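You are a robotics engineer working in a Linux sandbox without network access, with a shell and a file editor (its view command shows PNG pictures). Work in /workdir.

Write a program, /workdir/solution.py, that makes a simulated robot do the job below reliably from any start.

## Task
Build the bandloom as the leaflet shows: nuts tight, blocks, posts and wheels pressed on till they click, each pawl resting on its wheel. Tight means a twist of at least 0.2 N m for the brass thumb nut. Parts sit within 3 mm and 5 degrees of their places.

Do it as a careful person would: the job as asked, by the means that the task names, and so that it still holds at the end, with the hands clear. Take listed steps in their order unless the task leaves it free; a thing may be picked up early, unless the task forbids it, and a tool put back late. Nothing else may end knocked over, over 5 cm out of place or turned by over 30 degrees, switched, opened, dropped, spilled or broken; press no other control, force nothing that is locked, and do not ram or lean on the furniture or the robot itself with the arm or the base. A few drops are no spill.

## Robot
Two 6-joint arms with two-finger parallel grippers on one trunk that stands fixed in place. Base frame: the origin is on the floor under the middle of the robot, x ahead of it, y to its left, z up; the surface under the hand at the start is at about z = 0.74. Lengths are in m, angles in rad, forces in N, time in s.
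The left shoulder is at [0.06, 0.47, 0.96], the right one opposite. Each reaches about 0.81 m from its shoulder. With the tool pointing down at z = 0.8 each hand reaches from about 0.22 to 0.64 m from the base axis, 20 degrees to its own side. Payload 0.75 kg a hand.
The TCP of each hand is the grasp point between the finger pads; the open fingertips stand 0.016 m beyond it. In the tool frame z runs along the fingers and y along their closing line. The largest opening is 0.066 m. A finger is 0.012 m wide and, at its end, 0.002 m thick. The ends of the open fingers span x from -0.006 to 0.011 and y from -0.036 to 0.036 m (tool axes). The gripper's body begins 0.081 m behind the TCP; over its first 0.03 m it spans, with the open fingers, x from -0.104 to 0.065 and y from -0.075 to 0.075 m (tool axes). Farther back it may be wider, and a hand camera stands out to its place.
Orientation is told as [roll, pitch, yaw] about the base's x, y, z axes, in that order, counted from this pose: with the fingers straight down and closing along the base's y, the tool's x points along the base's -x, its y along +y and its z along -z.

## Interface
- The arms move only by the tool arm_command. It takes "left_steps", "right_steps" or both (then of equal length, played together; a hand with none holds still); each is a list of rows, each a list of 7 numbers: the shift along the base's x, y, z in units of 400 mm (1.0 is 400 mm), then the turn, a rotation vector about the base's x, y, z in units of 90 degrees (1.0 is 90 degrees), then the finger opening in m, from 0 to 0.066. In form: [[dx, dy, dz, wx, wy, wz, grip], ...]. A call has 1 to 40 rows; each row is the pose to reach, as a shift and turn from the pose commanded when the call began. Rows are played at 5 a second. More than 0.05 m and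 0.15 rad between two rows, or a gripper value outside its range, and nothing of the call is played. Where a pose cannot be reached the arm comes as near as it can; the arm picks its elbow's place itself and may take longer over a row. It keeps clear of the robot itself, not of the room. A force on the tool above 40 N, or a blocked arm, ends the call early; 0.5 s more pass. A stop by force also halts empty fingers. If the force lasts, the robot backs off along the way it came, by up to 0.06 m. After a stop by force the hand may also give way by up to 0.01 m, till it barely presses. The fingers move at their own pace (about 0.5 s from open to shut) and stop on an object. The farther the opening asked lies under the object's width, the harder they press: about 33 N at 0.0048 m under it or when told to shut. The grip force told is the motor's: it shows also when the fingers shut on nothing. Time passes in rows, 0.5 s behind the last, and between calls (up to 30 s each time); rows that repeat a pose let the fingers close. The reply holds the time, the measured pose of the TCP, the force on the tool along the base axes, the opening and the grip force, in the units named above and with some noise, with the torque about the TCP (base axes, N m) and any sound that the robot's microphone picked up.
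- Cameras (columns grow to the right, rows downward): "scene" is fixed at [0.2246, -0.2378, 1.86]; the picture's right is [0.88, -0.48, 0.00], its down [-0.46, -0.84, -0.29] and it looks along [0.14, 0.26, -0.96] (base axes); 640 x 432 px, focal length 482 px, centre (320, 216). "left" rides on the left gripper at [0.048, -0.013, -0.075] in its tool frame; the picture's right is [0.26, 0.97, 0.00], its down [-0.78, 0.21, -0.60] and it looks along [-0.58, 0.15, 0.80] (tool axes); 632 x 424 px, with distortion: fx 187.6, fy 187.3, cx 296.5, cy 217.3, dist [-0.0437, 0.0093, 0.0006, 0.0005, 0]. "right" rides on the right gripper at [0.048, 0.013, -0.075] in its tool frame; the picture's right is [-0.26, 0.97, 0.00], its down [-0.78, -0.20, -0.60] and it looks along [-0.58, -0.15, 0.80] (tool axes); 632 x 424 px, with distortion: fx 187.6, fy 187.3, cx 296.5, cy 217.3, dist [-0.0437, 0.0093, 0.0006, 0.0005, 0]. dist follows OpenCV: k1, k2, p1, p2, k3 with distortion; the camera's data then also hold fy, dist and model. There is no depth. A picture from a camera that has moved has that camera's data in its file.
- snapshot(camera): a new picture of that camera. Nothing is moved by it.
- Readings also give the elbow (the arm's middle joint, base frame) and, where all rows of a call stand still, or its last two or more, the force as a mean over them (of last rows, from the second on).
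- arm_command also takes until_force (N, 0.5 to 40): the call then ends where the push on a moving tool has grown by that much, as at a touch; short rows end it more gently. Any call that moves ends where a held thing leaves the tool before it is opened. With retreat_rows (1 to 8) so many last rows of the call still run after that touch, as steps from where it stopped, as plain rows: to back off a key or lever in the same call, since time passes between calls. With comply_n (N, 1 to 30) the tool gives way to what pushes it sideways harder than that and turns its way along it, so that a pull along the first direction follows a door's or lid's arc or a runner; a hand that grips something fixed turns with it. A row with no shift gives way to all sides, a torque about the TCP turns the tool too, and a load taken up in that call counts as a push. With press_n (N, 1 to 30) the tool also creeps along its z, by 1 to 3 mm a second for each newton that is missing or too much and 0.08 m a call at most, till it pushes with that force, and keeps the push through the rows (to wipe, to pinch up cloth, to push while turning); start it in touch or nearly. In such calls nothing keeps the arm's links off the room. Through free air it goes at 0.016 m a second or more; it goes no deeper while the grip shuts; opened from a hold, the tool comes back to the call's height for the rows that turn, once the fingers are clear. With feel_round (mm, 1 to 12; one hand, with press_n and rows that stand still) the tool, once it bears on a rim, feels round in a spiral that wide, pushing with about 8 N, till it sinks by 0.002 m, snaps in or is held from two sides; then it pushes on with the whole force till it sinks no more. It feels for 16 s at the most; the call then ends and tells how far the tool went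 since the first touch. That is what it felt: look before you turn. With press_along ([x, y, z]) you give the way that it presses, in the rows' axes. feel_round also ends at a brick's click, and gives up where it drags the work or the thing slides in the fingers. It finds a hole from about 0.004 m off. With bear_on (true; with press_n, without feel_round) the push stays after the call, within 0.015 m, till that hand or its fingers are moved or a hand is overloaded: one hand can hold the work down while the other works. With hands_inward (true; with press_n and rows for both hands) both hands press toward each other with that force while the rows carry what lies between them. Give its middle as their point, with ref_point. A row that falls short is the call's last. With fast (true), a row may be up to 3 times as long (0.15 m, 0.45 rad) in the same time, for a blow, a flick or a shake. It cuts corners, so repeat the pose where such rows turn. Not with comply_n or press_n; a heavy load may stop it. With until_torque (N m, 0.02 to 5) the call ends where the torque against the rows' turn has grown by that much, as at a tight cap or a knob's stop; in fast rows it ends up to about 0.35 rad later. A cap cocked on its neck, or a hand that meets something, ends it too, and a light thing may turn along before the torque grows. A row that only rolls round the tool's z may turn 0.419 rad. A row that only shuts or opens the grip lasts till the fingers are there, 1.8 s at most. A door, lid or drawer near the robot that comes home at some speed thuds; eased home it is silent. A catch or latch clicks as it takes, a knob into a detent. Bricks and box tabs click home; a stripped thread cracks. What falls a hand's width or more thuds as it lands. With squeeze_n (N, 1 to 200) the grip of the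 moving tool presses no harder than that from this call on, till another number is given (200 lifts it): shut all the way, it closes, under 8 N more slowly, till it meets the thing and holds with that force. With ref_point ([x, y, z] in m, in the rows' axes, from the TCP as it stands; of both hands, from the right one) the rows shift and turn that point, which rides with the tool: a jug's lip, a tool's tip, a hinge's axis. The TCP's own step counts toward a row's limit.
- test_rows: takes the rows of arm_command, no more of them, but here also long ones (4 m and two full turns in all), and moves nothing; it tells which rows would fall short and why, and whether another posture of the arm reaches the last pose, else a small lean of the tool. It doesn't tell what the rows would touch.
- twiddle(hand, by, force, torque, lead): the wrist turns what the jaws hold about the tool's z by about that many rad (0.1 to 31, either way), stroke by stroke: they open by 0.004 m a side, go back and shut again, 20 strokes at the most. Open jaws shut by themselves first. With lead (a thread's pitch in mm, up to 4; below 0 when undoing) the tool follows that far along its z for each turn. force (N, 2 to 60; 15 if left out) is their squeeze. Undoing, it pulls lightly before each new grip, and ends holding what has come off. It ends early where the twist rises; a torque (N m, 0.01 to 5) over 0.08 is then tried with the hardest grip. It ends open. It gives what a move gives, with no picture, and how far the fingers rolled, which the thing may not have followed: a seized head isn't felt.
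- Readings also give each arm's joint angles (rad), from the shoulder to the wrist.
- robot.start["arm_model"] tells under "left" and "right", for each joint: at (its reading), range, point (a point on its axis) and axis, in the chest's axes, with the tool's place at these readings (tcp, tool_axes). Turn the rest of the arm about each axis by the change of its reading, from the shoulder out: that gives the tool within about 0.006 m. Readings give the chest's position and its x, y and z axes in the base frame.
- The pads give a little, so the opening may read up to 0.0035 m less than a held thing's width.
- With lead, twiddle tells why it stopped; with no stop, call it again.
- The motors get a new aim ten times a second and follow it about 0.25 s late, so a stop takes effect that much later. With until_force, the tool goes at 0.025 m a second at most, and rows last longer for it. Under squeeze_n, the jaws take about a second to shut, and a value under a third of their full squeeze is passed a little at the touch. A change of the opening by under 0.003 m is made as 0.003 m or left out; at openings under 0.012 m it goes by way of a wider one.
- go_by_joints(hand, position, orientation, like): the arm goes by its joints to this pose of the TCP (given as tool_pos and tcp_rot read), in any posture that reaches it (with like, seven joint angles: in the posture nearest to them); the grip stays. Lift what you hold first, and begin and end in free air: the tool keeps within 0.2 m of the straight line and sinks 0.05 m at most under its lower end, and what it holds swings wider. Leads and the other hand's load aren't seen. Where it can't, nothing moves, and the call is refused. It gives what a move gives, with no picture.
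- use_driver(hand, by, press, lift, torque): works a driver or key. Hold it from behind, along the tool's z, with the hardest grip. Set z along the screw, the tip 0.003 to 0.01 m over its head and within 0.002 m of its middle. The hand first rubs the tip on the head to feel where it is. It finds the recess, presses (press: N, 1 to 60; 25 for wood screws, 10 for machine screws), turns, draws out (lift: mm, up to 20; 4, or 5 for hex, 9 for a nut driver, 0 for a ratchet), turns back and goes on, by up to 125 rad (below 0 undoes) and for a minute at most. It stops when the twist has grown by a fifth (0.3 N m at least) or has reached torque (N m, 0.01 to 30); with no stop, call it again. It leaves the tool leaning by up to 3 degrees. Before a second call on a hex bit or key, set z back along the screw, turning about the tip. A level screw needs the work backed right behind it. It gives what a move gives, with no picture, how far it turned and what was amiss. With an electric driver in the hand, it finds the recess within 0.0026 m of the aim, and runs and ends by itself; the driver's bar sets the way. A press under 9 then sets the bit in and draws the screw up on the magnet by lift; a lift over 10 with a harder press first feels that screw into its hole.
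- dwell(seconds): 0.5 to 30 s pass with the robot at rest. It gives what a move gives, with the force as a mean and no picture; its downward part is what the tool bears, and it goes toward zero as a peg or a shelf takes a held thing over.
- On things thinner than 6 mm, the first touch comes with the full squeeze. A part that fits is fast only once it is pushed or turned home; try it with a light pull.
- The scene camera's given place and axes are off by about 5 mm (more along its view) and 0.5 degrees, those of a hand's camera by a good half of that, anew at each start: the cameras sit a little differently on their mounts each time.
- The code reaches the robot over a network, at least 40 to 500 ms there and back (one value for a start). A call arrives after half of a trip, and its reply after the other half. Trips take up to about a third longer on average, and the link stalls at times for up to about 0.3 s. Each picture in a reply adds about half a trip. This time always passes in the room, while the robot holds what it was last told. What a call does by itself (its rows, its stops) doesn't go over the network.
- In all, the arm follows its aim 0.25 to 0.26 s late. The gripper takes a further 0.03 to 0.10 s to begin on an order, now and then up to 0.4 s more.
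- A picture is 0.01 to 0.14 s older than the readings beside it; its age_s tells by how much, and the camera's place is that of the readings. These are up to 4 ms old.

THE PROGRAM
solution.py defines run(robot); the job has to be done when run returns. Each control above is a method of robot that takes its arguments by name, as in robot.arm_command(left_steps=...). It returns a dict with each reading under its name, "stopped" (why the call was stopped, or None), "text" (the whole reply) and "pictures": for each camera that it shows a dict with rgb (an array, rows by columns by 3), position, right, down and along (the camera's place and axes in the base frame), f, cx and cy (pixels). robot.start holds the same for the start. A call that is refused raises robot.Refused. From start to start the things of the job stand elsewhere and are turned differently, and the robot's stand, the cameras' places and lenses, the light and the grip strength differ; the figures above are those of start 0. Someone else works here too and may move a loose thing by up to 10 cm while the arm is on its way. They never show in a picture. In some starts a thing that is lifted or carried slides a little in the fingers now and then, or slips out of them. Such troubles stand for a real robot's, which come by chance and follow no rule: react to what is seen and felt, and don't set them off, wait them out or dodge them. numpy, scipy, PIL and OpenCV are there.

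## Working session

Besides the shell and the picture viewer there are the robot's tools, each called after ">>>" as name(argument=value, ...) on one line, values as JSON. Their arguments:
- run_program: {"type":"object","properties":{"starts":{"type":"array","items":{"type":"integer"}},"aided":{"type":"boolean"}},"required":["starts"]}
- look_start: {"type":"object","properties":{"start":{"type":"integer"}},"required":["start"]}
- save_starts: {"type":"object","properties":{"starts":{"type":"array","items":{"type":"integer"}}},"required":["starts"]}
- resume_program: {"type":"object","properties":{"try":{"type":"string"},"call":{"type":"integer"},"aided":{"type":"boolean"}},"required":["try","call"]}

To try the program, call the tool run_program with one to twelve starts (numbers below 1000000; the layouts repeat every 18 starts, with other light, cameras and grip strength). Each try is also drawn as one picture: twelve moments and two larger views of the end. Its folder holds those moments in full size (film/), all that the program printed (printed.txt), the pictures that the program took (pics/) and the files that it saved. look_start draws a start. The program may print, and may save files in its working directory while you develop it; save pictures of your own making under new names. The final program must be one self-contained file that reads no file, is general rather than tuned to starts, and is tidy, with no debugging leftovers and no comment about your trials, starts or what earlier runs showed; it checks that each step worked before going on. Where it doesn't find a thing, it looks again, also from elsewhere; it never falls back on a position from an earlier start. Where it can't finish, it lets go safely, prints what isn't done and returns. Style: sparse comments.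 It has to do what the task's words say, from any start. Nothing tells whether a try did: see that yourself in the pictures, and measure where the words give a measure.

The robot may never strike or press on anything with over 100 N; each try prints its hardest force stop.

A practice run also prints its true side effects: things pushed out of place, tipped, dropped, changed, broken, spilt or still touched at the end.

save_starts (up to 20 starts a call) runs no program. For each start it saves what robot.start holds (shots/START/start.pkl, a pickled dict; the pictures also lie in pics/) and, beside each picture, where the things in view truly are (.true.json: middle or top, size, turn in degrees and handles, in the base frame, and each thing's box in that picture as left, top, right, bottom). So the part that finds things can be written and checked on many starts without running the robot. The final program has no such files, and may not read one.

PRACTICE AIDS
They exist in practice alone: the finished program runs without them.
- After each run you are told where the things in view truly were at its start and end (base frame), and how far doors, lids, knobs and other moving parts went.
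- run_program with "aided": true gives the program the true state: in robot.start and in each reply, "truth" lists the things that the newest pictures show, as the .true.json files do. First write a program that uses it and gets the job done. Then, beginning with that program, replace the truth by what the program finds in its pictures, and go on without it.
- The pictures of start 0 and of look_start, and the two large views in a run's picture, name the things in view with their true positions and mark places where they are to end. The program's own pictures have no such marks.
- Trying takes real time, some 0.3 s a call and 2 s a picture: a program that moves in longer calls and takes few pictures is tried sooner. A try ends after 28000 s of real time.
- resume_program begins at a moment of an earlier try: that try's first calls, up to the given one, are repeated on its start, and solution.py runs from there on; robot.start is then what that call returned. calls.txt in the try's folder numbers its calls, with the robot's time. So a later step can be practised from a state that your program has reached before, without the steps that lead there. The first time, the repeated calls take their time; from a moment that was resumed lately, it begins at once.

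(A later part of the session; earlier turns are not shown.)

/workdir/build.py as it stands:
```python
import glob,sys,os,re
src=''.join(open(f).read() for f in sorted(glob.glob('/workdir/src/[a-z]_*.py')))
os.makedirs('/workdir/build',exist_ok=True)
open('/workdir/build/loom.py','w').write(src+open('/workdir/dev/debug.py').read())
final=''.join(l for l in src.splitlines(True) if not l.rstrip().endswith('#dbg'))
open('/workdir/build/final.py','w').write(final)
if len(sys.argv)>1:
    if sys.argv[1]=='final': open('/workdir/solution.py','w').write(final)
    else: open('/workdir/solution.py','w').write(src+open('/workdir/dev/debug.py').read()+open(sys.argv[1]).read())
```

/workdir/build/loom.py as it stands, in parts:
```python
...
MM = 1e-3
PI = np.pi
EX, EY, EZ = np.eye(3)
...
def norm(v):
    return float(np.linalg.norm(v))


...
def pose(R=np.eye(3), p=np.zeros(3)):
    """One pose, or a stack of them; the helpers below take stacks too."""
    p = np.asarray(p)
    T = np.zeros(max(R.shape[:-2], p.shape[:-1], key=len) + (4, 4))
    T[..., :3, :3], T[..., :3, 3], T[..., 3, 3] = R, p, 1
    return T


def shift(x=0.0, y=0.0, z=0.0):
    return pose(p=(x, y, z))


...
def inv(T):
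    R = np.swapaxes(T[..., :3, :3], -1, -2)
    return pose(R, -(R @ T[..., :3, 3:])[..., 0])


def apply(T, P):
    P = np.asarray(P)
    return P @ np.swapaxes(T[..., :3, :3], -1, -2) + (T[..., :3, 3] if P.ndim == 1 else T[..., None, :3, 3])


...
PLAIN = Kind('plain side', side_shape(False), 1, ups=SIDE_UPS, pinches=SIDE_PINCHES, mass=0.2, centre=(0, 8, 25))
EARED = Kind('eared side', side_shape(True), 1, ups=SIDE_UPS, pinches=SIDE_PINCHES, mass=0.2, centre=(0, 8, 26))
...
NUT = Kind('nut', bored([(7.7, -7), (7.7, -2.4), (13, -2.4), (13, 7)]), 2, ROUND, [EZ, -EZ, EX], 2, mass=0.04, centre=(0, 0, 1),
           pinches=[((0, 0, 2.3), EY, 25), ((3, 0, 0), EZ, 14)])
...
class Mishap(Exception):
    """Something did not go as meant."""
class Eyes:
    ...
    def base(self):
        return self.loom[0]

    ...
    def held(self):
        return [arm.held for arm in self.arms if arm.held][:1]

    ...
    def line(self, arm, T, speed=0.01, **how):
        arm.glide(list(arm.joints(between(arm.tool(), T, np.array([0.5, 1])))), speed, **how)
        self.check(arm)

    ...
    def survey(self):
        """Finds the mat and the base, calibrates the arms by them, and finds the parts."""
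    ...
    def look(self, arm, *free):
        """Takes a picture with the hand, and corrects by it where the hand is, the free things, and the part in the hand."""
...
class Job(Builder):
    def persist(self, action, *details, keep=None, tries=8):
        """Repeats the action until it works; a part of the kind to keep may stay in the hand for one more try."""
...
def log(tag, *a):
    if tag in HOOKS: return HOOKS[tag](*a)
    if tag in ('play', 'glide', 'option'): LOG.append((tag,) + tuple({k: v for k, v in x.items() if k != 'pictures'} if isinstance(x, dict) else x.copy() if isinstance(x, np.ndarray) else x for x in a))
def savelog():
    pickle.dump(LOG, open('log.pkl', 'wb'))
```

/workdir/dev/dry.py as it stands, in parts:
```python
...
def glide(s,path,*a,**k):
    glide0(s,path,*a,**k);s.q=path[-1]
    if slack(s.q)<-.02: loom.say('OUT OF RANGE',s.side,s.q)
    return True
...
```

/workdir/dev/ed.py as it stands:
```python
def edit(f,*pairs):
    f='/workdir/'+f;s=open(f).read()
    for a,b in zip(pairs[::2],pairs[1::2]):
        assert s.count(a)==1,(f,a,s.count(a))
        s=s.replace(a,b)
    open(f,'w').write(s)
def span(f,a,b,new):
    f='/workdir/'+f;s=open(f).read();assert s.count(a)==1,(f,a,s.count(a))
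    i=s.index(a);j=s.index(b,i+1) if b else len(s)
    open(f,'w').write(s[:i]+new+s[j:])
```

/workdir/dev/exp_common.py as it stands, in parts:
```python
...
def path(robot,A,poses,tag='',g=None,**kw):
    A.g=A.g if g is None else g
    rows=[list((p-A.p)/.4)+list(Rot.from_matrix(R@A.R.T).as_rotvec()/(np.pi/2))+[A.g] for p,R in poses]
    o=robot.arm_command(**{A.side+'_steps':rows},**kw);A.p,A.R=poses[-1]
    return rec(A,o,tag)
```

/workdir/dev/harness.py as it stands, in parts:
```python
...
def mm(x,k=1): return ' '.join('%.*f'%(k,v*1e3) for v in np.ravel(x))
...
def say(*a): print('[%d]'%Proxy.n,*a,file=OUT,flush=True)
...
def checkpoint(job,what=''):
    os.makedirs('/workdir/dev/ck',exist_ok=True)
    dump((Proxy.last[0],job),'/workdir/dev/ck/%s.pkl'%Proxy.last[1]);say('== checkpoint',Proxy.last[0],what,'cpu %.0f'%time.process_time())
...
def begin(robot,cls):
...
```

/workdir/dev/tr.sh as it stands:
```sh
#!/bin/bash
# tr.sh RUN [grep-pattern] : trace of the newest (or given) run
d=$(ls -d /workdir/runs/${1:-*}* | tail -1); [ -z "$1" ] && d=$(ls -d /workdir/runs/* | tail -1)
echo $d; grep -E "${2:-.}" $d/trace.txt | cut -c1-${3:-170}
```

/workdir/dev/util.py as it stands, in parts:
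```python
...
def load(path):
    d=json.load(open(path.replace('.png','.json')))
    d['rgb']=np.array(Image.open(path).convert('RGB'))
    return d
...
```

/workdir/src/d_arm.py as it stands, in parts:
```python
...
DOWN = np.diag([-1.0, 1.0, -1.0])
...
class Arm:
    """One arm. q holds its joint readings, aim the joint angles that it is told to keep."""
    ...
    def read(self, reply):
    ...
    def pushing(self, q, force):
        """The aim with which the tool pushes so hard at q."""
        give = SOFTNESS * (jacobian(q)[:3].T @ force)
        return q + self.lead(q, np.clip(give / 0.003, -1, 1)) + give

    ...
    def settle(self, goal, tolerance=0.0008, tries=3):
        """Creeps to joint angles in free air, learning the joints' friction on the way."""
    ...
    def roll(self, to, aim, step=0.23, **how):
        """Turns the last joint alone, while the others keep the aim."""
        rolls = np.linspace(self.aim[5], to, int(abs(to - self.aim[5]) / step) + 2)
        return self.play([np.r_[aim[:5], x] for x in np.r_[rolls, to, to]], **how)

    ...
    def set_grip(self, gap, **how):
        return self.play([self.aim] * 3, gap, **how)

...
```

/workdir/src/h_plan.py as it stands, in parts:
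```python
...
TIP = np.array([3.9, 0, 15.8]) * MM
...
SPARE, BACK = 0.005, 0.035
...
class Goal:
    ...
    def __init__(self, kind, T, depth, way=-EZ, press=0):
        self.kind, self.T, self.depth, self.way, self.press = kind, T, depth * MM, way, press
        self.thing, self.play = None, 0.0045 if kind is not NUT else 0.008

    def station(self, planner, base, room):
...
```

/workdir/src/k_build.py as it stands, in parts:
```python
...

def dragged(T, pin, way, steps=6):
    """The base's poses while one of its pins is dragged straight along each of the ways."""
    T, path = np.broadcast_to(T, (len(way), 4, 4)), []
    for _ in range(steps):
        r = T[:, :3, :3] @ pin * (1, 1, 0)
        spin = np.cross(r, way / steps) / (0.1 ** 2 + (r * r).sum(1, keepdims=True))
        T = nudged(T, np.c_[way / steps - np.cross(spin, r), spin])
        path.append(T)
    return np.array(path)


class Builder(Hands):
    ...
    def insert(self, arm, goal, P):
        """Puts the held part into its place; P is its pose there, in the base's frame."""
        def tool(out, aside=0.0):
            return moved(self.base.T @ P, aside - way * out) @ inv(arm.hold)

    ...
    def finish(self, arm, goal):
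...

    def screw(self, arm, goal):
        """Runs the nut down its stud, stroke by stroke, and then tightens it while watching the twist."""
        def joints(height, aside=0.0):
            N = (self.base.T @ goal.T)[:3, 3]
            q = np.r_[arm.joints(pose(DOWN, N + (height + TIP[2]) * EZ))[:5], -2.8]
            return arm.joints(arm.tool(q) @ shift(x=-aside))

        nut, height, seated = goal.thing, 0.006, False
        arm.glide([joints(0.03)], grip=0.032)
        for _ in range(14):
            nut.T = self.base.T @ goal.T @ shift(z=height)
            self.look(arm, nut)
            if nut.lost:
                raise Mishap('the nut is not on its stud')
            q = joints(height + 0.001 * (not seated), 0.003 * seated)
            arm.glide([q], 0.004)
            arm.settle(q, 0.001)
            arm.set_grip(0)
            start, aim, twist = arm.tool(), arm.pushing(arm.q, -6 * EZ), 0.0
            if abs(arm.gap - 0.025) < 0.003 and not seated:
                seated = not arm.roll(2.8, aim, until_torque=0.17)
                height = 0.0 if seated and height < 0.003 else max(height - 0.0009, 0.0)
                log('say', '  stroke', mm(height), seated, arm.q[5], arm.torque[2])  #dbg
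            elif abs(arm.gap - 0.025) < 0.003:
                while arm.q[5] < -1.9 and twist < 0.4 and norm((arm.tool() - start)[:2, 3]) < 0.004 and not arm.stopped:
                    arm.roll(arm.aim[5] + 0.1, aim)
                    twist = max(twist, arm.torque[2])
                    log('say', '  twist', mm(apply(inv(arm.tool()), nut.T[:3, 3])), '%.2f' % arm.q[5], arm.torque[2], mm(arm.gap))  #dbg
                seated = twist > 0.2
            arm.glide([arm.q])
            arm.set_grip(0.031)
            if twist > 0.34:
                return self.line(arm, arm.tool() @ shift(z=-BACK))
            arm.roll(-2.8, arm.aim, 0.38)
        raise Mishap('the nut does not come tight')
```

```bash
cd /workdir; dev/tr.sh 032 . 150 | tail -40
```

```text
/workdir/runs/032_start0
[274]   stroke 5.1 False 2.7955890561145793 0.1
[284]   stroke 4.2 False 2.7960306508926465 0.04
[294]   stroke 3.3 False 2.7922933893639383 0.12
[303]   stroke 2.4 False 2.7929819379523173 0.09
[313]   stroke 1.5 False 2.79807431789257 0.06
[322]   stroke 0.6 False 2.7927349157365495 0.07
[330]   stroke 0.0 False 2.774311957021736 0.42
[338]   >> arm_command stopped in row 13 (left hand): the held thing left the tool; the commanded pose is now the measured one 
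[338]   stroke 0.0 True -0.18188482484038768 -0.05
[360] Traceback (most recent call last):
  File "solution.py", line 2181, in run
    if arm and resumed and norm((arm.held.T-job.base.T@goal.T)[:3,3])<.009: job.finish(arm,goal)
                                                                            ~~~~~~~~~~^^^^^^^^^^
  File "solution.py", line 2083, in finish
    self.screw(arm, goal)
    ~~~~~~~~~~^^^^^^^^^^^
  File "solution.py", line 2112, in screw
    raise Mishap('the nut is not on its stud')
<run_path>.Mishap: the nut is not on its stud
```

```bash
cd /workdir; cat > /tmp/e.py <<'EOF'
import sys; sys.path.insert(0,'dev')
from ed import *
span('src/k_build.py','    def screw(self, arm, goal):',None,'''    def screw(self, arm, goal):
        """Runs the nut down its stud, stroke by stroke, and near the end in short steps while watching the twist."""
        def joints(height, aside=0.0):
            N = (self.base.T @ goal.T)[:3, 3]
            q = np.r_[arm.joints(pose(DOWN, N + (height + TIP[2]) * EZ))[:5], -2.8]
            return arm.joints(arm.tool(q) @ shift(x=-aside))

        nut, idle, twist = goal.thing, [0.1], 0.0
        arm.glide([joints(0.03)], grip=0.032)
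        for _ in range(14):
            nut.T = self.base.T @ goal.T @ shift(z=goal.thread)
            self.look(arm, nut)
            if nut.lost:
                raise Mishap('the nut is not on its stud')
            q = joints(goal.thread + 0.001, 0.002 * (twist > 0.07))
            arm.glide([q], 0.004)
            arm.settle(q, 0.001)
            arm.set_grip(0)
            gap, start, aim = arm.gap, arm.tool(), arm.pushing(arm.q, -6 * EZ)
            while abs(gap - 0.025) < 0.003 and arm.aim[5] < 2.75 and twist < TIGHT and arm.gap > gap - 0.002 and norm((arm.tool() - start)[:2, 3]) < 0.005:
                step = 0.08 if twist > 0.07 else 0.3 if goal.thread < 0.003 else 5.6
                turned = arm.roll(min(arm.aim[5] + step, 2.8), aim, until_torque=0.17)
                twist = arm.torque[2] - np.median(idle) if turned else max(twist, 0.1)
                idle += [arm.torque[2]] * (turned and twist < 0.07)
                log('say', '  twist', '%.2f %.2f' % (arm.q[5], twist), mm(apply(inv(arm.tool()), nut.T[:3, 3])), mm(arm.gap)) if twist > 0.07 or step > 1 else 0  #dbg
                if not turned:
                    break
            goal.thread = max(goal.thread - (arm.q[5] + 2.8) / (2 * PI) * MM, 0.0)
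            arm.glide([arm.q])
            arm.set_grip(0.031)
            if twist >= TIGHT:
                goal.thread = 0.0
                return self.line(arm, arm.tool() @ shift(z=-BACK))
            arm.roll(-2.8, arm.aim, 0.38)
        raise Mishap('the nut does not come tight')
''')
edit('src/k_build.py','def dragged(T','TIGHT = 0.26\n\n\ndef dragged(T')
edit('src/h_plan.py',"        self.thing, self.play = None, 0.0045 if kind is not NUT else 0.008\n","        self.thing, self.thread = None, 0.006 * (kind is NUT)\n        self.play = 0.008 if kind is NUT else 0.0045\n")
EOF
python /tmp/e.py
cat > dev/x_j.py <<'EOF'
exec(open('/workdir/dev/harness.py').read())
UPTO=5
def run(robot):
    job,resumed=begin(robot,Job)
    try:
        if not resumed: job.survey();checkpoint(job,'survey')
        if len(job.loom)==1 and not any(t.kind in (PLAIN,EARED) for t in job.held): job.persist(job.site_base)
        for goal in sum(job.steps[:UPTO],[]):
            if goal.thing: continue
            arm=next((a for a in job.arms if a.held),None)
            try:
                if arm and resumed and norm((arm.held.T-job.base.T@goal.T)[:3,3])<.009: job.finish(arm,goal)
                else: job.persist(job.place,goal,keep=goal.kind,tries=3)
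            except Mishap as m:
                say('GAVE UP',goal.kind.name,m)
                if job.held: break
    except Exception: say(traceback.format_exc()[-600:])
    savelog()
EOF
python build.py dev/x_j.py; cat dev/dry.py
```

```text
# kinematic dry run of the job on cached layouts: no pictures, ideal arms
from ds import *
import loom,io
BUF=io.StringIO();loom.BUF=BUF
exec(open('/workdir/dev/harness.py').read().replace("open('trace.txt','a')","BUF"),loom.__dict__)
loom.HOOKS['checkpoint']=lambda *a:0
N=dict(calls=0,rows=0,looks=0)
def play(s,aims,grip=None,**how):
    s.grip=s.grip if grip is None else float(np.clip(grip,0,WIDEST));N['calls']+=1;N['rows']+=len(aims)
    s.gap=max(s.grip,getattr(s,'want',.0056)) if s.grip==0 else s.grip;s.aim=aims[-1];s.stopped=None;s.text='';return True
glide0=Arm.glide
def glide(s,path,*a,**k):
    glide0(s,path,*a,**k);s.q=path[-1]
    if slack(s.q)<-.02: loom.say('OUT OF RANGE',s.side,s.q)
    return True
Arm.play,Arm.glide=play,glide;Arm.snapshot=lambda s:None
def count(*a,**k): N['looks']+=1
loom.rate=lambda t,*a:1
route0=loom.route
def route(arm,q,room,*a):
    p=route0(arm,q,room,*a)
    if p is None: loom.say('NOROUTE slack %.2f'%slack(q),'clear',[round(room.clearance([s]),3) for s in arm.solids(arm.q)[:-1]],[round(room.clearance([s]),3) for s in arm.solids(q)[:-1]],arm.q.round(1),q.round(1))
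    return p
loom.route=route
close0=Builder.close
def close(s,arm,t,G,w): arm.want=w;close0(s,arm,t,G,w)
Builder.close=close;drag0=Builder.drag
def drag(s,*a): s.arms[0].want=.0056;drag0(s,*a)
Builder.drag=drag
Builder.take_stock=lambda s:[s.park(a) for a in s.arms]
for name in ('look','look_in_hand','look_across','find_base'): setattr(Builder,name,count)
def make(n):
    arms,scene,things,views=cached(n,'found');job=Job(arms[0].robot);job.arms=arms;job.things=things;job.loom=[t for t in things if t.kind is BASE]
    for a in arms: a.q=a.joints(pose(expm(-1.1*a.sign*EZ)@DOWN,(.18,.23*a.sign,1)))
    for t in job.loose():
        if t.shape.radius<.06 and strain(t,[x for x in things if x.kind in (SHEET,BASE)])>.001 and lowest([t.solid])<level_at(things,t.centre): t.T=moved(t.T,EZ*(level_at(things,t.centre)-lowest([t.solid])).clip(0,.004))
    return job
if __name__=='__main__':
  for n in map(int,sys.argv[1:]):
    job=make(n);t0=time.process_time();BUF.truncate(0);BUF.seek(0);N.update(calls=0,rows=0,looks=0);fails=[]
    try: job.site_base()
    except Mishap as e: fails.append('site: %s'%e)
    for step in job.steps:
        for goal in step:
            try: job.take_stock();job.place(goal)
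            except (Mishap,IndexError) as e:
                fails.append(str(e));loom.say('FAIL',e)
                t=next((a.held for a in job.arms if a.held),None) or (job.loose(goal.kind)+[None])[0]
                for a in job.arms: a.held=None;a.gap=WIDEST;a.q=a.joints(pose(expm(-1.1*a.sign*EZ)@DOWN,(.18,.23*a.sign,1)))
                if t: fails[-1]+=' %s%s'%(t.centre.round(2),t.T[2,:3].round(1));t.in_hand=False;t.T=job.base.T@goal.T;job.loom.append(t)
    txt=BUF.getvalue();open('/tmp/dry%d.txt'%n,'w').write(txt)
    print(n,'%.0fs'%(time.process_time()-t0),*N.values(),'base',job.base.T[:2,3].round(3),'%.0f'%np.degrees(heading(job.base.T[:3,0])),'str %.1f'%job.stretch(job.base.T),'site',txt.count('site'),'closes',txt.count('close'),'oor',txt.count('OUT OF'),fails,flush=True)
```

>>> resume_program(try="030_start0", call=263)

```text
start 0: the program ran to its end; ended at 673 s after 11 calls; force stops 0; side effects: hl nut1 is still touched; picture: runs/033_start0/film.png
truly, at the start (base frame, m): band loom base middle [0.53, 0.092, 0.779], turned -90.0 degrees; eared loom side middle [0.431, 0.501, 0.793], turned 174.0 degrees; plain loom side middle [0.495, 0.367, 0.786], turned 180.0 degrees; notched brace middle [0.559, -0.226, 0.76], turned 0.0 degrees; round warp beam middle [0.558, -0.109, 0.771], turned -90.0 degrees; notched brace middle [0.593, -0.264, 0.76], turned -4.0 degrees; round warp beam middle [0.558, -0.171, 0.771], turned -90.0 degrees; orange pawl middle [0.357, -0.269, 0.755], turned 180.0 degrees; orange pawl middle [0.394, -0.363, 0.752], turned -107.0 degrees; white rigid heddle middle [0.555, 0.289, 0.794], turned -90.0 degrees; yellow weft bobbin middle [0.444, -0.389, 0.755], turned 178.0 degrees; brass thumb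 nut middle [0.359, 0.233, 0.756], turned 171.0 degrees; brass thumb nut middle [0.311, 0.344, 0.749], turned 175.0 degrees; black ratchet wheel middle [0.313, 0.107, 0.762], turned 105.0 degrees; black ratchet wheel middle [0.334, -0.192, 0.763], turned -144.0 degrees; bearing block middle [0.38, -0.073, 0.756], turned 170.0 degrees
truly, at the end (base frame, m): band loom base middle [0.444, 0.117, 0.779], turned -93.0 degrees; eared loom side middle [0.357, 0.122, 0.809], turned -93.0 degrees; plain loom side middle [0.48, 0.116, 0.802], turned 87.0 degrees; notched brace middle [0.559, -0.226, 0.76], turned 0.0 degrees; round warp beam middle [0.558, -0.109, 0.771], turned -90.0 degrees; notched brace middle [0.593, -0.264, 0.76], turned -4.0 degrees; round warp beam middle [0.558, -0.171, 0.771], turned -90.0 degrees; orange pawl middle [0.357, -0.269, 0.755], turned 180.0 degrees; orange pawl middle [0.394, -0.363, 0.752], turned -107.0 degrees; white rigid heddle middle [0.555, 0.289, 0.794], turned -90.0 degrees; yellow weft bobbin middle [0.444, -0.389, 0.755], turned 178.0 degrees; brass thumb nut middle [0.463, 0.117, 0.787], turned -178.0 degrees; brass thumb nut middle [0.311, 0.344, 0.749], turned 175.0 degrees; black ratchet wheel middle [0.445, 0.607, 0.754], turned 178.0 degrees; black ratchet wheel middle [0.334, -0.192, 0.763], turned -144.0 degrees; bearing block middle [0.375, -0.079, 0.756], turned 0.0 degrees
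```

```bash
cd /workdir; dev/tr.sh "" . 200 | tail -20; cat dev/ck.py dev/v.py
```

```text
/workdir/runs/033_start0
[274] Traceback (most recent call last):
  File "solution.py", line 2186, in run
    if arm and resumed and norm((arm.held.T-job.base.T@goal.T)[:3,3])<.009: job.finish(arm,goal)
                                                                            ~~~~~~~~~~^^^^^^^^^^
  File "solution.py", line 2087, in finish
    self.screw(arm, goal)
    ~~~~~~~~~~^^^^^^^^^^^
  File "solution.py", line 2126, in screw
    idle += [arm.torque[2]] * (turned and twist < 0.07)
            ~~~~~~~~~~~~~~~~^~~~~~~~~~~~~~~~~~~~~~~~~~~
TypeError: can't multiply sequence by non-int of type 'numpy.bool'
from lib import *
import loom,io,glob,os
exec(open('/workdir/dev/harness.py').read().replace("open('trace.txt','a')","sys.stdout"),loom.__dict__)
from loom import *
def look(run,n):
    d=glob.glob('/workdir/runs/%03d_*'%int(str(run).split(':')[0]));d=d[0] if ':' not in str(run) else [x for x in d if x.endswith('start'+run.split(':')[1])][0]
    return loom.undump('%s/look%04d.pkl'%(d,n))
mm=loom.mm
import sys,cv2,glob
from mont import mont
d=sorted(glob.glob('/workdir/runs/%03d_*'%int(sys.argv[1].split(':')[0])))
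d=d[0] if ':' not in sys.argv[1] else [x for x in d if x.endswith('start'+sys.argv[1].split(':')[1])][0]
ims=[cv2.imread('%s/look%04d.jpg'%(d,int(n))) for n in sys.argv[2:]]
mont(ims,'/tmp/a.png',3 if len(ims)!=4 else 2)
```

```bash
cd /workdir; cat > /tmp/e.py <<'EOF'
import sys; sys.path.insert(0,'dev')
from ed import *
edit('src/k_build.py',"                idle += [arm.torque[2]] * (turned and twist < 0.07)\n","                idle += [arm.torque[2]] if turned and twist < 0.07 else []\n")
edit('dev/dry.py',"Arm.play,Arm.glide=play,glide;","""def roll(s,to,aim,*a,**k):
    if s.grip==0: s.turned=getattr(s,'turned',0)+to-s.aim[5]
    s.q=np.r_[s.q[:5],to];s.aim=np.r_[aim[:5],to];s.torque=np.array([0,0,.1+.5*max(0,getattr(s,'turned',0)-37)]);N['calls']+=1;return True
screw0=Builder.screw
def screw(s,arm,goal): arm.turned=0;arm.want=.025;screw0(s,arm,goal)
Builder.screw=screw;Arm.roll=roll;Arm.feel=lambda *a,**k:None;Arm.go_by_joints=lambda s,q:setattr(s,'q',q)
Arm.play,Arm.glide=play,glide;""")
EOF
python /tmp/e.py; python build.py dev/x_j.py; cd dev; python dry.py 0; grep -c twist /tmp/dry0.txt; grep plan /tmp/dry0.txt | cut -c1-80
```

```text
0 41s 684 5565 201 base [0.449 0.109] -97 str 3.8 site 5 closes 37 oor 0 []
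18
[0] plan nut 0.1 ['L25']
[0] plan nut 0.0 ['L25']
[0] plan block 0.3 ['R27']
[0] plan block 0.1 ['R27']
[0] plan wheel 0.1 ['L31']
[0] plan wheel 0.0 ['L31']
[0] plan plain side 0.2 ['L13']
[0] plan plain side 0.2 ['L13']
[0] plan eared side 0.0 ['L13']
[0] plan eared side 0.0 ['L13']
[0] plan nut 0.5 ['L25']
[0] plan nut 0.3 ['L25']
[0] plan nut 5.8 ['L25', 'R14', 'L25']
[0] plan nut 5.6 ['L25', 'R14', 'L25']
[0] plan nut 2.8 ['R14', 'L25']
[0] plan nut 0.3 ['L25']
[0] plan brace 3.8 ['R11', 'L11']
[0] plan brace 2.4 ['R11', 'L11']
[0] plan brace 0.0 ['L11']
[0] plan brace 3.2 ['R11', 'L11']
[0] plan brace 2.5 ['R11', 'L11']
[0] plan brace 0.1 ['L11']
[0] plan beam 2.4 ['R28', 'L28']
[0] plan beam 2.3 ['R28', 'L28']
[0] plan beam 0.0 ['L28']
[0] plan beam 0.1 ['R28']
[0] plan beam 0.1 ['R28']
[0] plan block 3.1 ['R12', 'L13']
[0] plan block 2.7 ['R12', 'L13']
[0] plan block 0.1 ['L13']
[0] plan block 4.3 ['R12', 'L13']
[0] plan block 3.7 ['R12', 'L13']
[0] plan block 1.2 ['L13']
[0] plan block 3.8 ['R12', 'L13']
[0] plan block 2.5 ['R12', 'L13']
[0] plan block 0.2 ['L13']
[0] plan block 3.9 ['R27', 'L13']
[0] plan block 2.9 ['R27', 'L13']
[0] plan block 0.2 ['L13']
[0] plan wheel 2.3 ['L31']
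[0] plan wheel 0.4 ['L31']
[0] plan wheel 4.2 ['L31', 'R31']
[0] plan wheel 4.1 ['L31', 'R31']
[0] plan wheel 1.6 ['R31']
[0] plan pawl 3.6 ['R17', 'L8']
[0] plan pawl 2.9 ['R17', 'L8']
[0] plan pawl 0.5 ['L8']
[0] plan pawl 3.6 ['R17', 'L8']
[0] plan pawl 3.1 ['R17', 'L8']
[0] plan pawl 0.3 ['L8']
[0] plan post 4.4 ['R25', 'L16']
[0] plan post 3.6 ['R25', 'L16']
[0] plan post 0.2 ['L16']
[0] plan post 6.0 ['R27', 'L16']
[0] plan post 2.3 ['R27', 'L16']
[0] plan post 0.0 ['L16']
[0] plan bobbin 1.1 ['R32']
[0] plan bobbin 0.8 ['R32']
[0] plan heddle 0.2 ['L7']
[0] plan heddle 0.0 ['L7']
```

>>> resume_program(try="030_start0", call=263)

```text
start 0: the program ran to its end; ended at 1172 s after 250 calls; force stops 0; side effects: none; picture: runs/034_start0/film.png
truly, at the start (base frame, m): band loom base middle [0.53, 0.092, 0.779], turned -90.0 degrees; eared loom side middle [0.431, 0.501, 0.793], turned 174.0 degrees; plain loom side middle [0.495, 0.367, 0.786], turned 180.0 degrees; notched brace middle [0.559, -0.226, 0.76], turned 0.0 degrees; round warp beam middle [0.558, -0.109, 0.771], turned -90.0 degrees; notched brace middle [0.593, -0.264, 0.76], turned -4.0 degrees; round warp beam middle [0.558, -0.171, 0.771], turned -90.0 degrees; orange pawl middle [0.357, -0.269, 0.755], turned 180.0 degrees; orange pawl middle [0.394, -0.363, 0.752], turned -107.0 degrees; white rigid heddle middle [0.555, 0.289, 0.794], turned -90.0 degrees; yellow weft bobbin middle [0.444, -0.389, 0.755], turned 178.0 degrees; brass thumb nut middle [0.359, 0.233, 0.756], turned 171.0 degrees; brass thumb nut middle [0.311, 0.344, 0.749], turned 175.0 degrees; black ratchet wheel middle [0.313, 0.107, 0.762], turned 105.0 degrees; black ratchet wheel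 middle [0.334, -0.192, 0.763], turned -144.0 degrees; bearing block middle [0.38, -0.073, 0.756], turned 170.0 degrees
truly, at the end (base frame, m): band loom base middle [0.427, 0.124, 0.779], turned -92.0 degrees; eared loom side middle [0.341, 0.126, 0.809], turned -92.0 degrees; plain loom side middle [0.464, 0.124, 0.802], turned 89.0 degrees; notched brace middle [0.558, -0.222, 0.76], turned 0.0 degrees; round warp beam middle [0.557, -0.105, 0.771], turned -90.0 degrees; notched brace middle [0.593, -0.26, 0.76], turned -4.0 degrees; round warp beam middle [0.557, -0.167, 0.771], turned -90.0 degrees; orange pawl middle [0.356, -0.266, 0.755], turned 180.0 degrees; orange pawl middle [0.394, -0.361, 0.751], turned -107.0 degrees; white rigid heddle middle [0.554, 0.293, 0.794], turned -90.0 degrees; yellow weft bobbin middle [0.444, -0.389, 0.755], turned 178.0 degrees; brass thumb nut middle [0.447, 0.124, 0.782], turned 102.0 degrees; brass thumb nut middle [0.31, 0.345, 0.749], turned 178.0 degrees; black ratchet wheel middle [0.445, 0.607, 0.754], turned 178.0 degrees; black ratchet wheel middle [0.333, -0.189, 0.763], turned -144.0 degrees; bearing block middle [0.374, -0.075, 0.756], turned 0.0 degrees
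```

```bash
cd /workdir; dev/tr.sh "" . 140 | head -120
```

```text
/workdir/runs/034_start0
[272]   twist 2.79 0.00 -1.2 -1.1 15.9 23.9
[279]   twist 2.79 0.02 -0.4 -1.2 15.8 23.9
[287]   twist 2.80 0.00 -2.5 -0.9 15.3 23.9
[297]   twist 2.79 0.04 -3.5 -0.9 17.9 23.9
[393]   twist -1.31 0.08 0.4 1.6 17.3 25.8
[394]   twist -1.23 0.10 0.5 1.5 17.3 25.8
[395]   twist -1.15 0.14 0.7 1.5 17.2 25.8
[396]   twist -1.06 0.08 0.3 1.6 17.1 25.8
[398]   twist -0.69 0.15 -1.1 1.4 16.2 23.9
[399]   twist -0.61 0.15 -0.9 1.4 16.2 23.9
[400]   twist -0.53 0.22 -0.8 1.4 16.0 23.9
[401]   twist -0.45 0.24 -0.6 1.4 15.8 24.3
[402]   twist -0.37 0.23 -1.2 1.3 15.6 24.7
[403]   twist -0.29 0.21 -1.7 1.4 15.6 24.7
[405]   twist 0.09 0.18 -7.0 0.6 14.4 22.0
[427] GAVE UP nut the nut is not on its stud
[429] lost beam [ 0.558  -0.1779  0.7696]
[437] search ['beam'] [ 0.558  -0.1779  0.7696] 0.08018730541680835 [(array([ 0.5582, -0.1768,  0.7697]), np.float64(0.13))]
[437] lost beam [ 0.559  -0.1158  0.7696]
[450] search ['beam'] [ 0.559  -0.1158  0.7696] 0.08018730541680835 [(array([ 0.5593, -0.1151,  0.7694]), np.float64(0.32))]
[450] lost brace [ 0.555  -0.2324  0.7587]
[459] search ['brace'] [ 0.555  -0.2324  0.7587] 0.0798833451664982 [(array([ 0.5536, -0.2317,  0.7569]), np.float64(0.3))]
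[459] lost brace [ 0.5895 -0.2706  0.7587]
[468] search ['brace'] [ 0.5895 -0.2706  0.7587] 0.0798833451664982 [(array([ 0.5884, -0.2706,  0.7584]), np.float64(0.31))]
[468] lost pawl [ 0.359  -0.2745  0.7538]
[476] search ['pawl'] [ 0.359  -0.2745  0.7538] 0.043209993776127775 [(array([ 0.3578, -0.2731,  0.7575]), np.float64(0.16))]
[476] lost post [ 0.6712 -0.3278  0.7535]
[485] search ['post'] [ 0.6712 -0.3278  0.7535] 0.05008744943988659 [(array([ 0.6759, -0.3297,  0.7497]), np.float64(0.28))]
[485] lost nut [0.4613 0.1104 0.7814]
[493] search ['nut'] [0.4613 0.1104 0.7814] 0.0373824115301167 [(array([0.4575, 0.1247, 0.7818]), np.float64(0.07))]
[493] plan nut 0.9 ['L25']
[495]   seen 0.9 1.5 -0.3 -16.3 -18.2 -19.6 fit 0.51
[497]   seen 0.7 0.5 -0.3 -13.6 -3.7 -5.8 fit 0.56
[503]   close left nut miss 1.4 0.8 0.3 -2.3 5.5 -0.7 gap 25.5 25.0 33.3
[505]   hold -1.4 0.4 0.6 6.7 -53.5 -7.6 fit 0.60
[505] == checkpoint 504 holding nut cpu 14
[505] plan nut 0.4 ['L25']
[506]   >> arm_command stopped in row 4 (left hand): the held thing left the tool; the commanded pose is now the measured one 
[506] MISHAP the nut slipped out
[510] lost nut [0.4195 0.1022 0.8034]
[513] REFUSED arm_command row 1 steps farther than a row can; nothing moved
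[513] grip=grip)
    ~~~~~~~~~^^^^^^^^^^^^^^^^^
  File "solution.py", line 880, in glide
    return self.play(aims, **how)
           ~~~~~~~~~^^^^^^^^^^^^^
  File "solution.py", line 839, in play
    reply = self.robot.arm_command(**{self.side + '_steps': np.c_[rows, np.full(len(rows), self.grip)].tolist()}, **how)
  File "<string>", line 14, in call
           ~~~~~~~~~~~~^^
Refused: row 1 steps farther than a row can; nothing moved
```

```bash
cd /workdir; cat dev/debug.py; ls runs/034_start0 | grep -v look; cat > dev/pl.py <<'EOF'
# pl.py RUN a b : readings of calls
import sys,pickle,glob,numpy as np
r=sys.argv[1].split(':');d=[x for x in sorted(glob.glob('/workdir/runs/%03d_*'%int(r[0]))) if len(r)==1 or x.endswith('start'+r[1])][0]
L=pickle.load(open(d+'/log.pkl','rb'))
print(type(L),len(L),[ (x[0]) for x in L[:5]])
EOF
python dev/pl.py 34; sed -n 2,4p runs/034_start0/calls.txt | cut -c1-200;  sed -n 400,404p runs/034_start0/calls.txt | cut -c1-200
```

```text
import pickle, time, os, sys
np.set_printoptions(precision=4, suppress=True, linewidth=200)
LOG, HOOKS = [], {}
def log(tag, *a):
    if tag in HOOKS: return HOOKS[tag](*a)
    if tag in ('play', 'glide', 'option'): LOG.append((tag,) + tuple({k: v for k, v in x.items() if k != 'pictures'} if isinstance(x, dict) else x.copy() if isinstance(x, np.ndarray) else x for x in a))
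def savelog():
    pickle.dump(LOG, open('log.pkl', 'wb'))
calls.txt
film
film.png
log.pkl
pics
printed.txt
solution.py
trace.txt
<class 'list'> 318 ['play', 'glide', 'play', 'glide', 'play']
2 3.2 s go_by_joints
3 3.3 s snapshot
4 8.2 s arm_command
400 892.4 s arm_command
401 894.2 s arm_command
402 896.0 s arm_command
403 897.8 s arm_command
404 899.6 s arm_command
```

```bash
cd /workdir; cat > dev/pl.py <<'EOF'
# pl.py RUN a b : readings of calls
import sys,pickle,glob,numpy as np
r=sys.argv[1].split(':');d=[x for x in sorted(glob.glob('/workdir/runs/%03d_*'%int(r[0]))) if len(r)==1 or x.endswith('start'+r[1])][0]
L=pickle.load(open(d+'/log.pkl','rb'))
C=[l.split() for l in open(d+'/calls.txt') if l[0].isdigit()];t=np.array([float(c[1]) for c in C])
for x in L:
    if x[0]!='play': continue
    _,side,aim,q,R=x;n=int(C[np.argmin(abs(t-R['clock']))][0])
    if int(sys.argv[2])<=n<=int(sys.argv[3]):
        k=side+'_';print(n,side[0],'q6 %.2f'%q[5],'p',*['%.1f'%(v*1e3) for v in R[k+'tool_pos']],'F',*['%.0f'%v for v in R[k+'contact_force']],'M %.2f'%R[k+'ft_torque'][2],'gap %.1f'%(R[k+'finger_gap']*1e3),(R['stopped'] or '')[:30])
EOF
python dev/pl.py 34 384 426
```

```text
384 l q6 -2.79 p 464.2 116.6 798.6 F -1 1 0 M 0.00 gap 30.8 
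385 l q6 -2.80 p 463.2 118.0 797.0 F -4 3 0 M 0.03 gap 30.8 
386 l q6 -2.80 p 465.4 116.2 798.4 F 1 0 -0 M -0.02 gap 30.8 
387 l q6 -2.80 p 464.7 116.1 798.1 F 0 -1 -1 M -0.05 gap 30.8 
388 l q6 -2.80 p 464.3 116.2 798.1 F -2 2 0 M -0.02 gap 25.8 
389 l q6 -2.51 p 464.5 116.2 798.0 F 0 1 8 M 0.08 gap 25.8 
390 l q6 -2.21 p 464.6 116.2 798.0 F 0 0 8 M 0.09 gap 25.8 
391 l q6 -1.91 p 464.8 116.2 797.9 F 2 -1 8 M 0.11 gap 25.8 
392 l q6 -1.61 p 464.9 116.1 797.8 F 3 -3 8 M 0.11 gap 25.8 
393 l q6 -1.31 p 465.0 116.0 797.8 F 1 -0 7 M 0.18 gap 25.8 
394 l q6 -1.23 p 465.0 116.0 797.8 F -1 1 5 M 0.19 gap 25.8 
395 l q6 -1.15 p 465.0 116.0 797.7 F 1 -0 6 M 0.23 gap 25.8 
396 l q6 -1.06 p 464.6 115.8 797.6 F 0 -0 6 M 0.17 gap 25.8 
397 l q6 -0.98 p 464.1 115.6 797.4 F -1 -0 5 M 0.13 gap 25.5 
398 l q6 -0.69 p 462.8 115.7 796.7 F 2 -4 9 M 0.25 gap 23.9 
399 l q6 -0.61 p 462.8 115.8 796.7 F -1 1 7 M 0.25 gap 23.9 
400 l q6 -0.53 p 462.9 115.8 796.5 F 1 -2 9 M 0.32 gap 23.9 
401 l q6 -0.45 p 462.9 115.9 796.3 F 2 -3 10 M 0.34 gap 24.3 
402 l q6 -0.37 p 462.3 116.4 796.1 F -0 -2 10 M 0.33 gap 24.7 
403 l q6 -0.29 p 461.8 116.6 796.1 F -3 2 11 M 0.31 gap 24.7 
404 l q6 -0.20 p 460.8 117.4 795.7 F -3 2 10 M 0.16 gap 24.7 
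405 l q6 0.09 p 459.0 121.5 795.2 F -8 7 12 M 0.28 gap 22.0 
406 l q6 0.09 p 458.3 122.4 795.0 F 1 -2 3 M 0.17 gap 21.3 
407 l q6 0.09 p 458.7 122.0 795.4 F 0 -0 -1 M 0.01 gap 31.2 
408 l q6 -2.79 p 446.9 100.2 797.7 F 0 -8 -4 M -0.26 gap 30.8 
410 l q6 -2.79 p 452.0 102.9 798.2 F -1 -7 0 M -0.04 gap 30.8 
411 l q6 -2.80 p 454.0 104.1 798.1 F -2 -4 1 M 0.01 gap 30.8 
412 l q6 -2.80 p 454.3 104.4 798.4 F 3 -7 -1 M -0.07 gap 30.8 
413 l q6 -2.79 p 455.0 105.0 798.0 F -2 -4 -1 M -0.09 gap 31.2 
414 l q6 -2.79 p 463.0 111.3 799.8 F -2 -0 -2 M -0.02 gap 0.0 
415 l q6 -2.79 p 463.0 111.2 800.0 F -2 1 -1 M 0.05 gap 0.0 
416 l q6 -2.79 p 457.6 107.9 800.6 F -4 0 1 M 0.06 gap 30.8 
417 l q6 -2.79 p 458.0 107.8 800.4 F 1 -6 4 M -0.03 gap 30.4 
419 l q6 -2.79 p 457.8 109.6 800.4 F 2 -6 3 M -0.10 gap 30.4 
420 l q6 -2.80 p 457.5 109.6 799.9 F -2 -4 2 M -0.07 gap 30.4 
421 l q6 -2.80 p 457.6 109.6 799.7 F -2 -3 3 M -0.05 gap 30.4 
422 l q6 -2.79 p 457.4 109.7 799.9 F -5 -2 0 M -0.06 gap 30.8 
423 l q6 -2.79 p 463.1 113.4 799.9 F 4 -8 0 M 0.06 gap 0.0 
424 l q6 -2.79 p 463.3 113.4 799.9 F 4 -5 -1 M -0.04 gap 0.0 
425 l q6 -2.80 p 457.2 108.6 800.5 F 2 -6 2 M -0.11 gap 30.4 
426 l q6 -2.80 p 457.2 108.6 800.5 F -3 -2 0 M -0.04 gap 30.4 
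```

```bash
cd /workdir; python dev/pl.py 34 503 514; tail -9 runs/034_start0/calls.txt; python - <<'EOF'
import pickle,numpy as np
np.set_printoptions(precision=2,suppress=True)
L=pickle.load(open('/workdir/runs/034_start0/log.pkl','rb'))
for x in L[-8:]:
    print(x[0],x[1],x[2],x[3])
EOF
```

```text
503 l q6 -0.02 p 457.5 125.3 799.4 F -1 -0 0 M 0.02 gap 25.5 
504 l q6 -0.00 p 451.0 126.7 811.0 F 6 -9 -10 M -0.08 gap 24.7 
506 l q6 -0.44 p 419.5 102.8 821.0 F 0 -1 -0 M 0.01 gap 0.0 stopped in row 4 (left hand): 
507 l q6 -0.43 p 416.7 97.5 852.9 F 0 -1 -1 M -0.04 gap 0.0 
508 l q6 -0.01 p 184.4 232.8 998.2 F 0 -2 0 M -0.03 gap 0.0 
511 l q6 1.27 p 430.3 91.1 839.1 F 3 -3 -1 M 0.03 gap 65.7 
504 1160.2 s arm_command
505 1160.3 s snapshot
506 1162.4 s arm_command
507 1164.7 s arm_command
508 1167.7 s arm_command
509 1168.6 s go_by_joints
510 1168.7 s snapshot
511 1172.0 s arm_command
512 1172.2 s snapshot
play left [-0.89  0.68  1.3  -0.01  1.17 -1.04] [-0.84  0.78  1.17  0.11  1.29 -0.44]
glide left [-0.84  0.78  1.17  0.11  1.29 -0.44] [-0.84  0.75  1.11  0.11  1.38 -0.44]
play left [-0.83  0.73  1.1   0.12  1.38 -0.44] [-0.85  0.76  1.11  0.11  1.39 -0.43]
glide left [-0.85  0.76  1.11  0.11  1.39 -0.43] [-1.12 -0.28  2.06  0.04  1.36 -0.01]
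play left [-1.11 -0.28  2.06  0.05  1.36 -0.01] [-1.12 -0.27  2.07  0.05  1.35 -0.01]
glide left [-1.12 -0.27  2.07  0.05  1.36 -0.02] [-0.83  0.75  1.14  0.05  1.26  1.27]
play left [-0.82  0.73  1.13  0.05  1.25  1.27] [-0.81  0.75  1.16  0.05  1.23  1.27]
glide left [-0.81  0.74  1.17  0.05  1.23  1.27] [-0.81  0.71  1.24  0.05  1.2  -1.33]
```

```bash
cd /workdir; sed -n '/^def facing/,$p' src/c_see.py; sed -n '/^def rate/,/^def alike/p;/^def box_of/,/^def grey_of/p' src/f_find.py
```

```text
def facing(shape, eye):
    """Which edge samples are outlines or creases seen from the eyes, given in the shape's frame."""
    a, b = (eye.astype(np.float32) @ N.T.astype(np.float32) - (shape.P * N).sum(1).astype(np.float32) for N in (shape.N1, shape.N2))
    return a * b < 0, (np.minimum(a, b) > 0.002) & ~shape.smooth


def edge_scores(view, shape, poses, shifts, reach, count=40):
    """For each pose and each shift of it: the mean edge strength along the shape's edges."""
    maps, (w, h) = view.edge_map(reach), view.size // 2
    shifts, scores = np.c_[shifts, np.ones(len(shifts))].T.astype(np.float32), []
    for part in np.array_split(poses, len(poses) * max(count * shifts.shape[1], 4 * len(shape.P)) // 400000 + 1):
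        if not len(part):
            continue
        outline, crease = facing(shape, apply(inv(part), view.T[:3, 3]))
        total = np.cumsum((outline + np.float32(0.5) * crease) * (shape.length * shape.exposed).astype(np.float32), axis=1)
        i = np.array([np.searchsorted(t, (np.arange(count) + 0.5) / count * t[-1]) for t in total])
        R = np.swapaxes(part[:, :3, :3], 1, 2)
        uv, flow = view.flow(shape.P[i] @ R + part[:, None, :3, 3])
        t = ((shape.T[i] @ R)[..., None, :] @ flow)[..., 0, :]
        bins = np.round(np.arctan2(t[..., 0], -t[..., 1]) * 12 / PI).astype(np.int32) % 12
        motion = (np.concatenate([flow, uv[..., None, :] + 0.5], -2) / 2).reshape(-1, 4, 2).astype(np.float32)
        u, v = (np.clip(motion[..., k] @ shifts, 0, n - 1).astype(np.int32) for k, n in enumerate((int(w), int(h))))
        v *= int(w)
        v += u
        v += bins.reshape(-1, 1) * maps.shape[1]
        scores.append(maps.take(v).reshape(len(part), count, -1).sum(1, dtype=np.int32))
    return np.concatenate(scores) / np.float32(127 * count)


class Edges:
    """The edge samples of one shape that one view can show."""

    def __init__(self, view, shape, T, others=(), covers=True, spacing=2.5):
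        self.view = view
        eye = apply(inv(T), view.T[:3, 3])
        outline, crease = facing(shape, eye)
        i = np.flatnonzero((outline | crease) & shape.exposed)
        P = apply(T, shape.P[i])
        span = np.linalg.norm(view.project(P + shape.T[i] @ T[:3, :3].T * shape.length[i, None]) - view.project(P), axis=1)
        keep = np.diff(np.floor(np.r_[0, np.cumsum(np.minimum(span, spacing))] / spacing)) > 0
        i, P = i[keep], P[keep]
        ok = view.open_to(P, others, covers)
        ok[ok] = ~shape.hides(shape.P[i[ok]], eye)
        i = i[ok]
        self.outline, self.line, self.P, self.T = outline[i], shape.line[i], shape.P[i], shape.T[i]

    def __len__(self):
        return len(self.P)

    def place(self, T):
        """World points, their pixels, the edge normals there, and the motion along them for a metre along each world axis."""
        P = apply(T, self.P)
        uv, flow = self.view.flow(P)
        t = unit(((self.T @ T[:3, :3].T)[:, None] @ flow)[:, 0])
        n = np.stack([-t[:, 1], t[:, 0]], 1)
        return P, uv, n, (flow @ n[..., None])[..., 0]

    def contrast(self, uv, n, offsets):
        """Steepness of the picture across each sample at evenly spaced offsets, and its brightness there."""
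        step = offsets[1] - offsets[0]
        k = max(1, int(round(0.75 / step)))
        grid = uv[:, None] + n[:, None] * (offsets[0] + step * np.arange(-k, len(offsets) + k))[:, None]
        along = np.stack([n[:, 1], -n[:, 0]], 1)[:, None] * 0.8
        tone = (sample(self.view.rgb, grid + along) + sample(self.view.rgb, grid - along)) / 2
        joined = ((self.line[1:] == self.line[:-1]) & (abs(np.diff(uv, axis=0)).max(1) < 14))[:, None, None].astype(np.float32)
        total, count = tone.copy(), np.ones((len(tone), 1, 1), np.float32)
        total[1:] += tone[:-1] * joined
        total[:-1] += tone[1:] * joined
        count[1:] += joined
        count[:-1] += joined
        total /= count
        g = (total[:, 2 * k:] - total[:, :-2 * k]) / (2 * k * step)
        return np.sqrt((g * g).mean(2)), total[:, k:-k].mean(2)

    def match(self, uv, n, sigma):
        """For each sample: the offset of the picture's edge along the normal, the trust in it, and how well it fits."""
        step = 0.5 if sigma < 2.1 else 1.0 if sigma < 5 else 2.0
        k = int(np.ceil((2.2 * sigma + 1) / step))
        s = np.arange(-k, k + 1) * step
        g, tone = self.contrast(uv, n, s)
        a, b, c = g[:, :-2], g[:, 1:-1], g[:, 2:]
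        at = s[1:-1] + step * np.clip(0.5 * (c - a) / np.maximum(2 * b - a - c, 1e-6), -0.5, 0.5)
        w = (b >= a) * (b > c) * strength(8 * b / np.sqrt(tone[:, 1:-1] + 12)) * np.exp(-0.5 * (at / sigma) ** 2)
        total = w.sum(1)
        return (w * at).sum(1) / (total + 1e-9), total / (total + 0.25), w.max(1)


class Thing:
    def __init__(self, kind, T):
        self.kind, self.shape, self.T = kind, kind.shape, T
        self.in_hand, self.lost, self.fit, self.merit = False, False, 1.0, 1.0

    @property
    def centre(self):
        return apply(self.T, self.kind.centre)

    @property
    def solid(self):
        return self.shape, self.T


def in_front(view, thing, things):
    """The solids that may hide a part of the thing."""
    others = [t for t in things if t is not thing and t.kind is not SHEET]
    rays = np.array([apply(t.T, t.shape.middle) for t in [thing] + others]) - view.T[:3, 3]
    far, radii = np.linalg.norm(rays, axis=1), np.array([t.shape.radius for t in [thing] + others])
    cone = np.arcsin(np.minimum(radii / far, 1)) + PI * (radii > far)
    near = (angle(rays, rays[0]) < cone + cone[0]) & (far - radii < far[0] + radii[0])
    return [t.solid for t, close in zip(others, near[1:]) if close]


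def spread(*sizes):
    """The covariance of independent motions, each given as (shift, turn) or as six numbers."""
    return np.diag(np.concatenate([np.repeat(s, 6 // len(s)) for s in sizes]) ** 2 + 1e-14)


def adjust(pairs, groups, prior, sigmas, scenery=(), offset=0.0):
    """Moves each group of views and things as one body until the edges of the (view, thing) pairs fit.

    prior is the covariance of the groups' motions, offset how far they have moved already.
    Returns that motion, its covariance, and each pair's count of samples and mean fit.
    """
    trust, x = np.linalg.inv(prior), np.zeros(6 * len(groups)) + offset
    for k, sigma in enumerate(sigmas):
        if k % 3 == 0:
            edges = [Edges(v, t.shape, t.T, in_front(v, t, scenery), not t.in_hand) for v, t in pairs]
        origins = [getattr(g[0], 'centre', g[0].T[:3, 3]) for g in groups]
        H, b, fits = trust.copy(), -trust @ x, np.zeros((len(pairs), 2))
        for (view, thing), e, fit in zip(pairs, edges, fits):
            if len(e) < 3:
                continue
            P, uv, n, G = e.place(thing.T)
            r, w, good = e.match(uv, n, sigma)
            fit[:] = len(e), np.average(good, weights=1 + e.outline)
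            signs = [(i, (thing in g) - (view in g)) for i, g in enumerate(groups) if (thing in g) != (view in g)]
            if signs:
                J = np.concatenate([s * np.c_[G, np.cross(P - origins[i], G)] for i, s in signs], 1)
                cols = np.concatenate([6 * i + np.arange(6) for i, _ in signs])
                shared = np.bincount(e.line, w)[e.line] * (0.02 + (G * G).sum(1) * 0.00012 ** 2)
                w = w * (0.6 + 0.4 * e.outline) / (0.25 * sigma ** 2 + shared)
                H[np.ix_(cols, cols)] += (J.T * w) @ J
                b[cols] += J.T @ (w * r)
        step = np.linalg.solve(H, b) * (1.25 if k < len(sigmas) - 1 else 1)
        x += step
        for g, origin, s in zip(groups, origins, step.reshape(-1, 6)):
            motion = nudged(pose(p=origin), s) @ pose(p=-origin)
            for member in g:
                member.T = motion @ member.T
    return x, np.linalg.inv(H), fits
def rate(thing, views, things):
    """Notes how well the pictures bear out the thing's edges, from 0 to 1."""
    total, count = 0.0, 0.0
    for v in views:
        e = Edges(v, thing.shape, thing.T, in_front(v, thing, things), not thing.in_hand)
        if len(e) > 2:
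            good = e.match(*e.place(thing.T)[1:3], 1.3)[2]
            total, count = total + good @ (1 + e.outline) / 2, count + np.sum(1 + e.outline) / 2
    thing.fit = total / (count + 8)
    return thing.fit


def refine(thing, views, things, sigmas=(3, 2.5, 2, 2, 1.5, 1.2)):
    adjust([(v, thing) for v in views], [[thing]], spread((0.004, min(0.2, 0.008 / thing.shape.radius))), sigmas, things)
    rate(thing, views, things)
    return thing


def alike(kind, A, B, tolerance):
def box_of(reach, step, heights=(0,)):
    across = np.arange(-reach, reach + step / 2, step)
    return grid(across, across, heights)


def rested(kind, T, things):
    """The pose near T in which the thing lies lowest on the table, the mat and the base."""
    centre, P = apply(T, kind.centre), apply(T, kind.shape.skin(kind.shape.radius / 8))
    P = P[P[:, 2] < P[:, 2].min() + 0.02]
    A = np.c_[np.ones(len(P)), (P - centre)[:, 1], (centre - P)[:, 0]]
    rise, a, b = linprog((1, 0, 0), -A, P[:, 2] - level_at(things, P), bounds=[(None, None)] + [(-0.3, 0.3)] * 2).x
    return nudged(pose(p=centre), np.array([0, 0, rise, a, b, 0])) @ pose(p=-centre) @ T


def grey_of(view, things):
```

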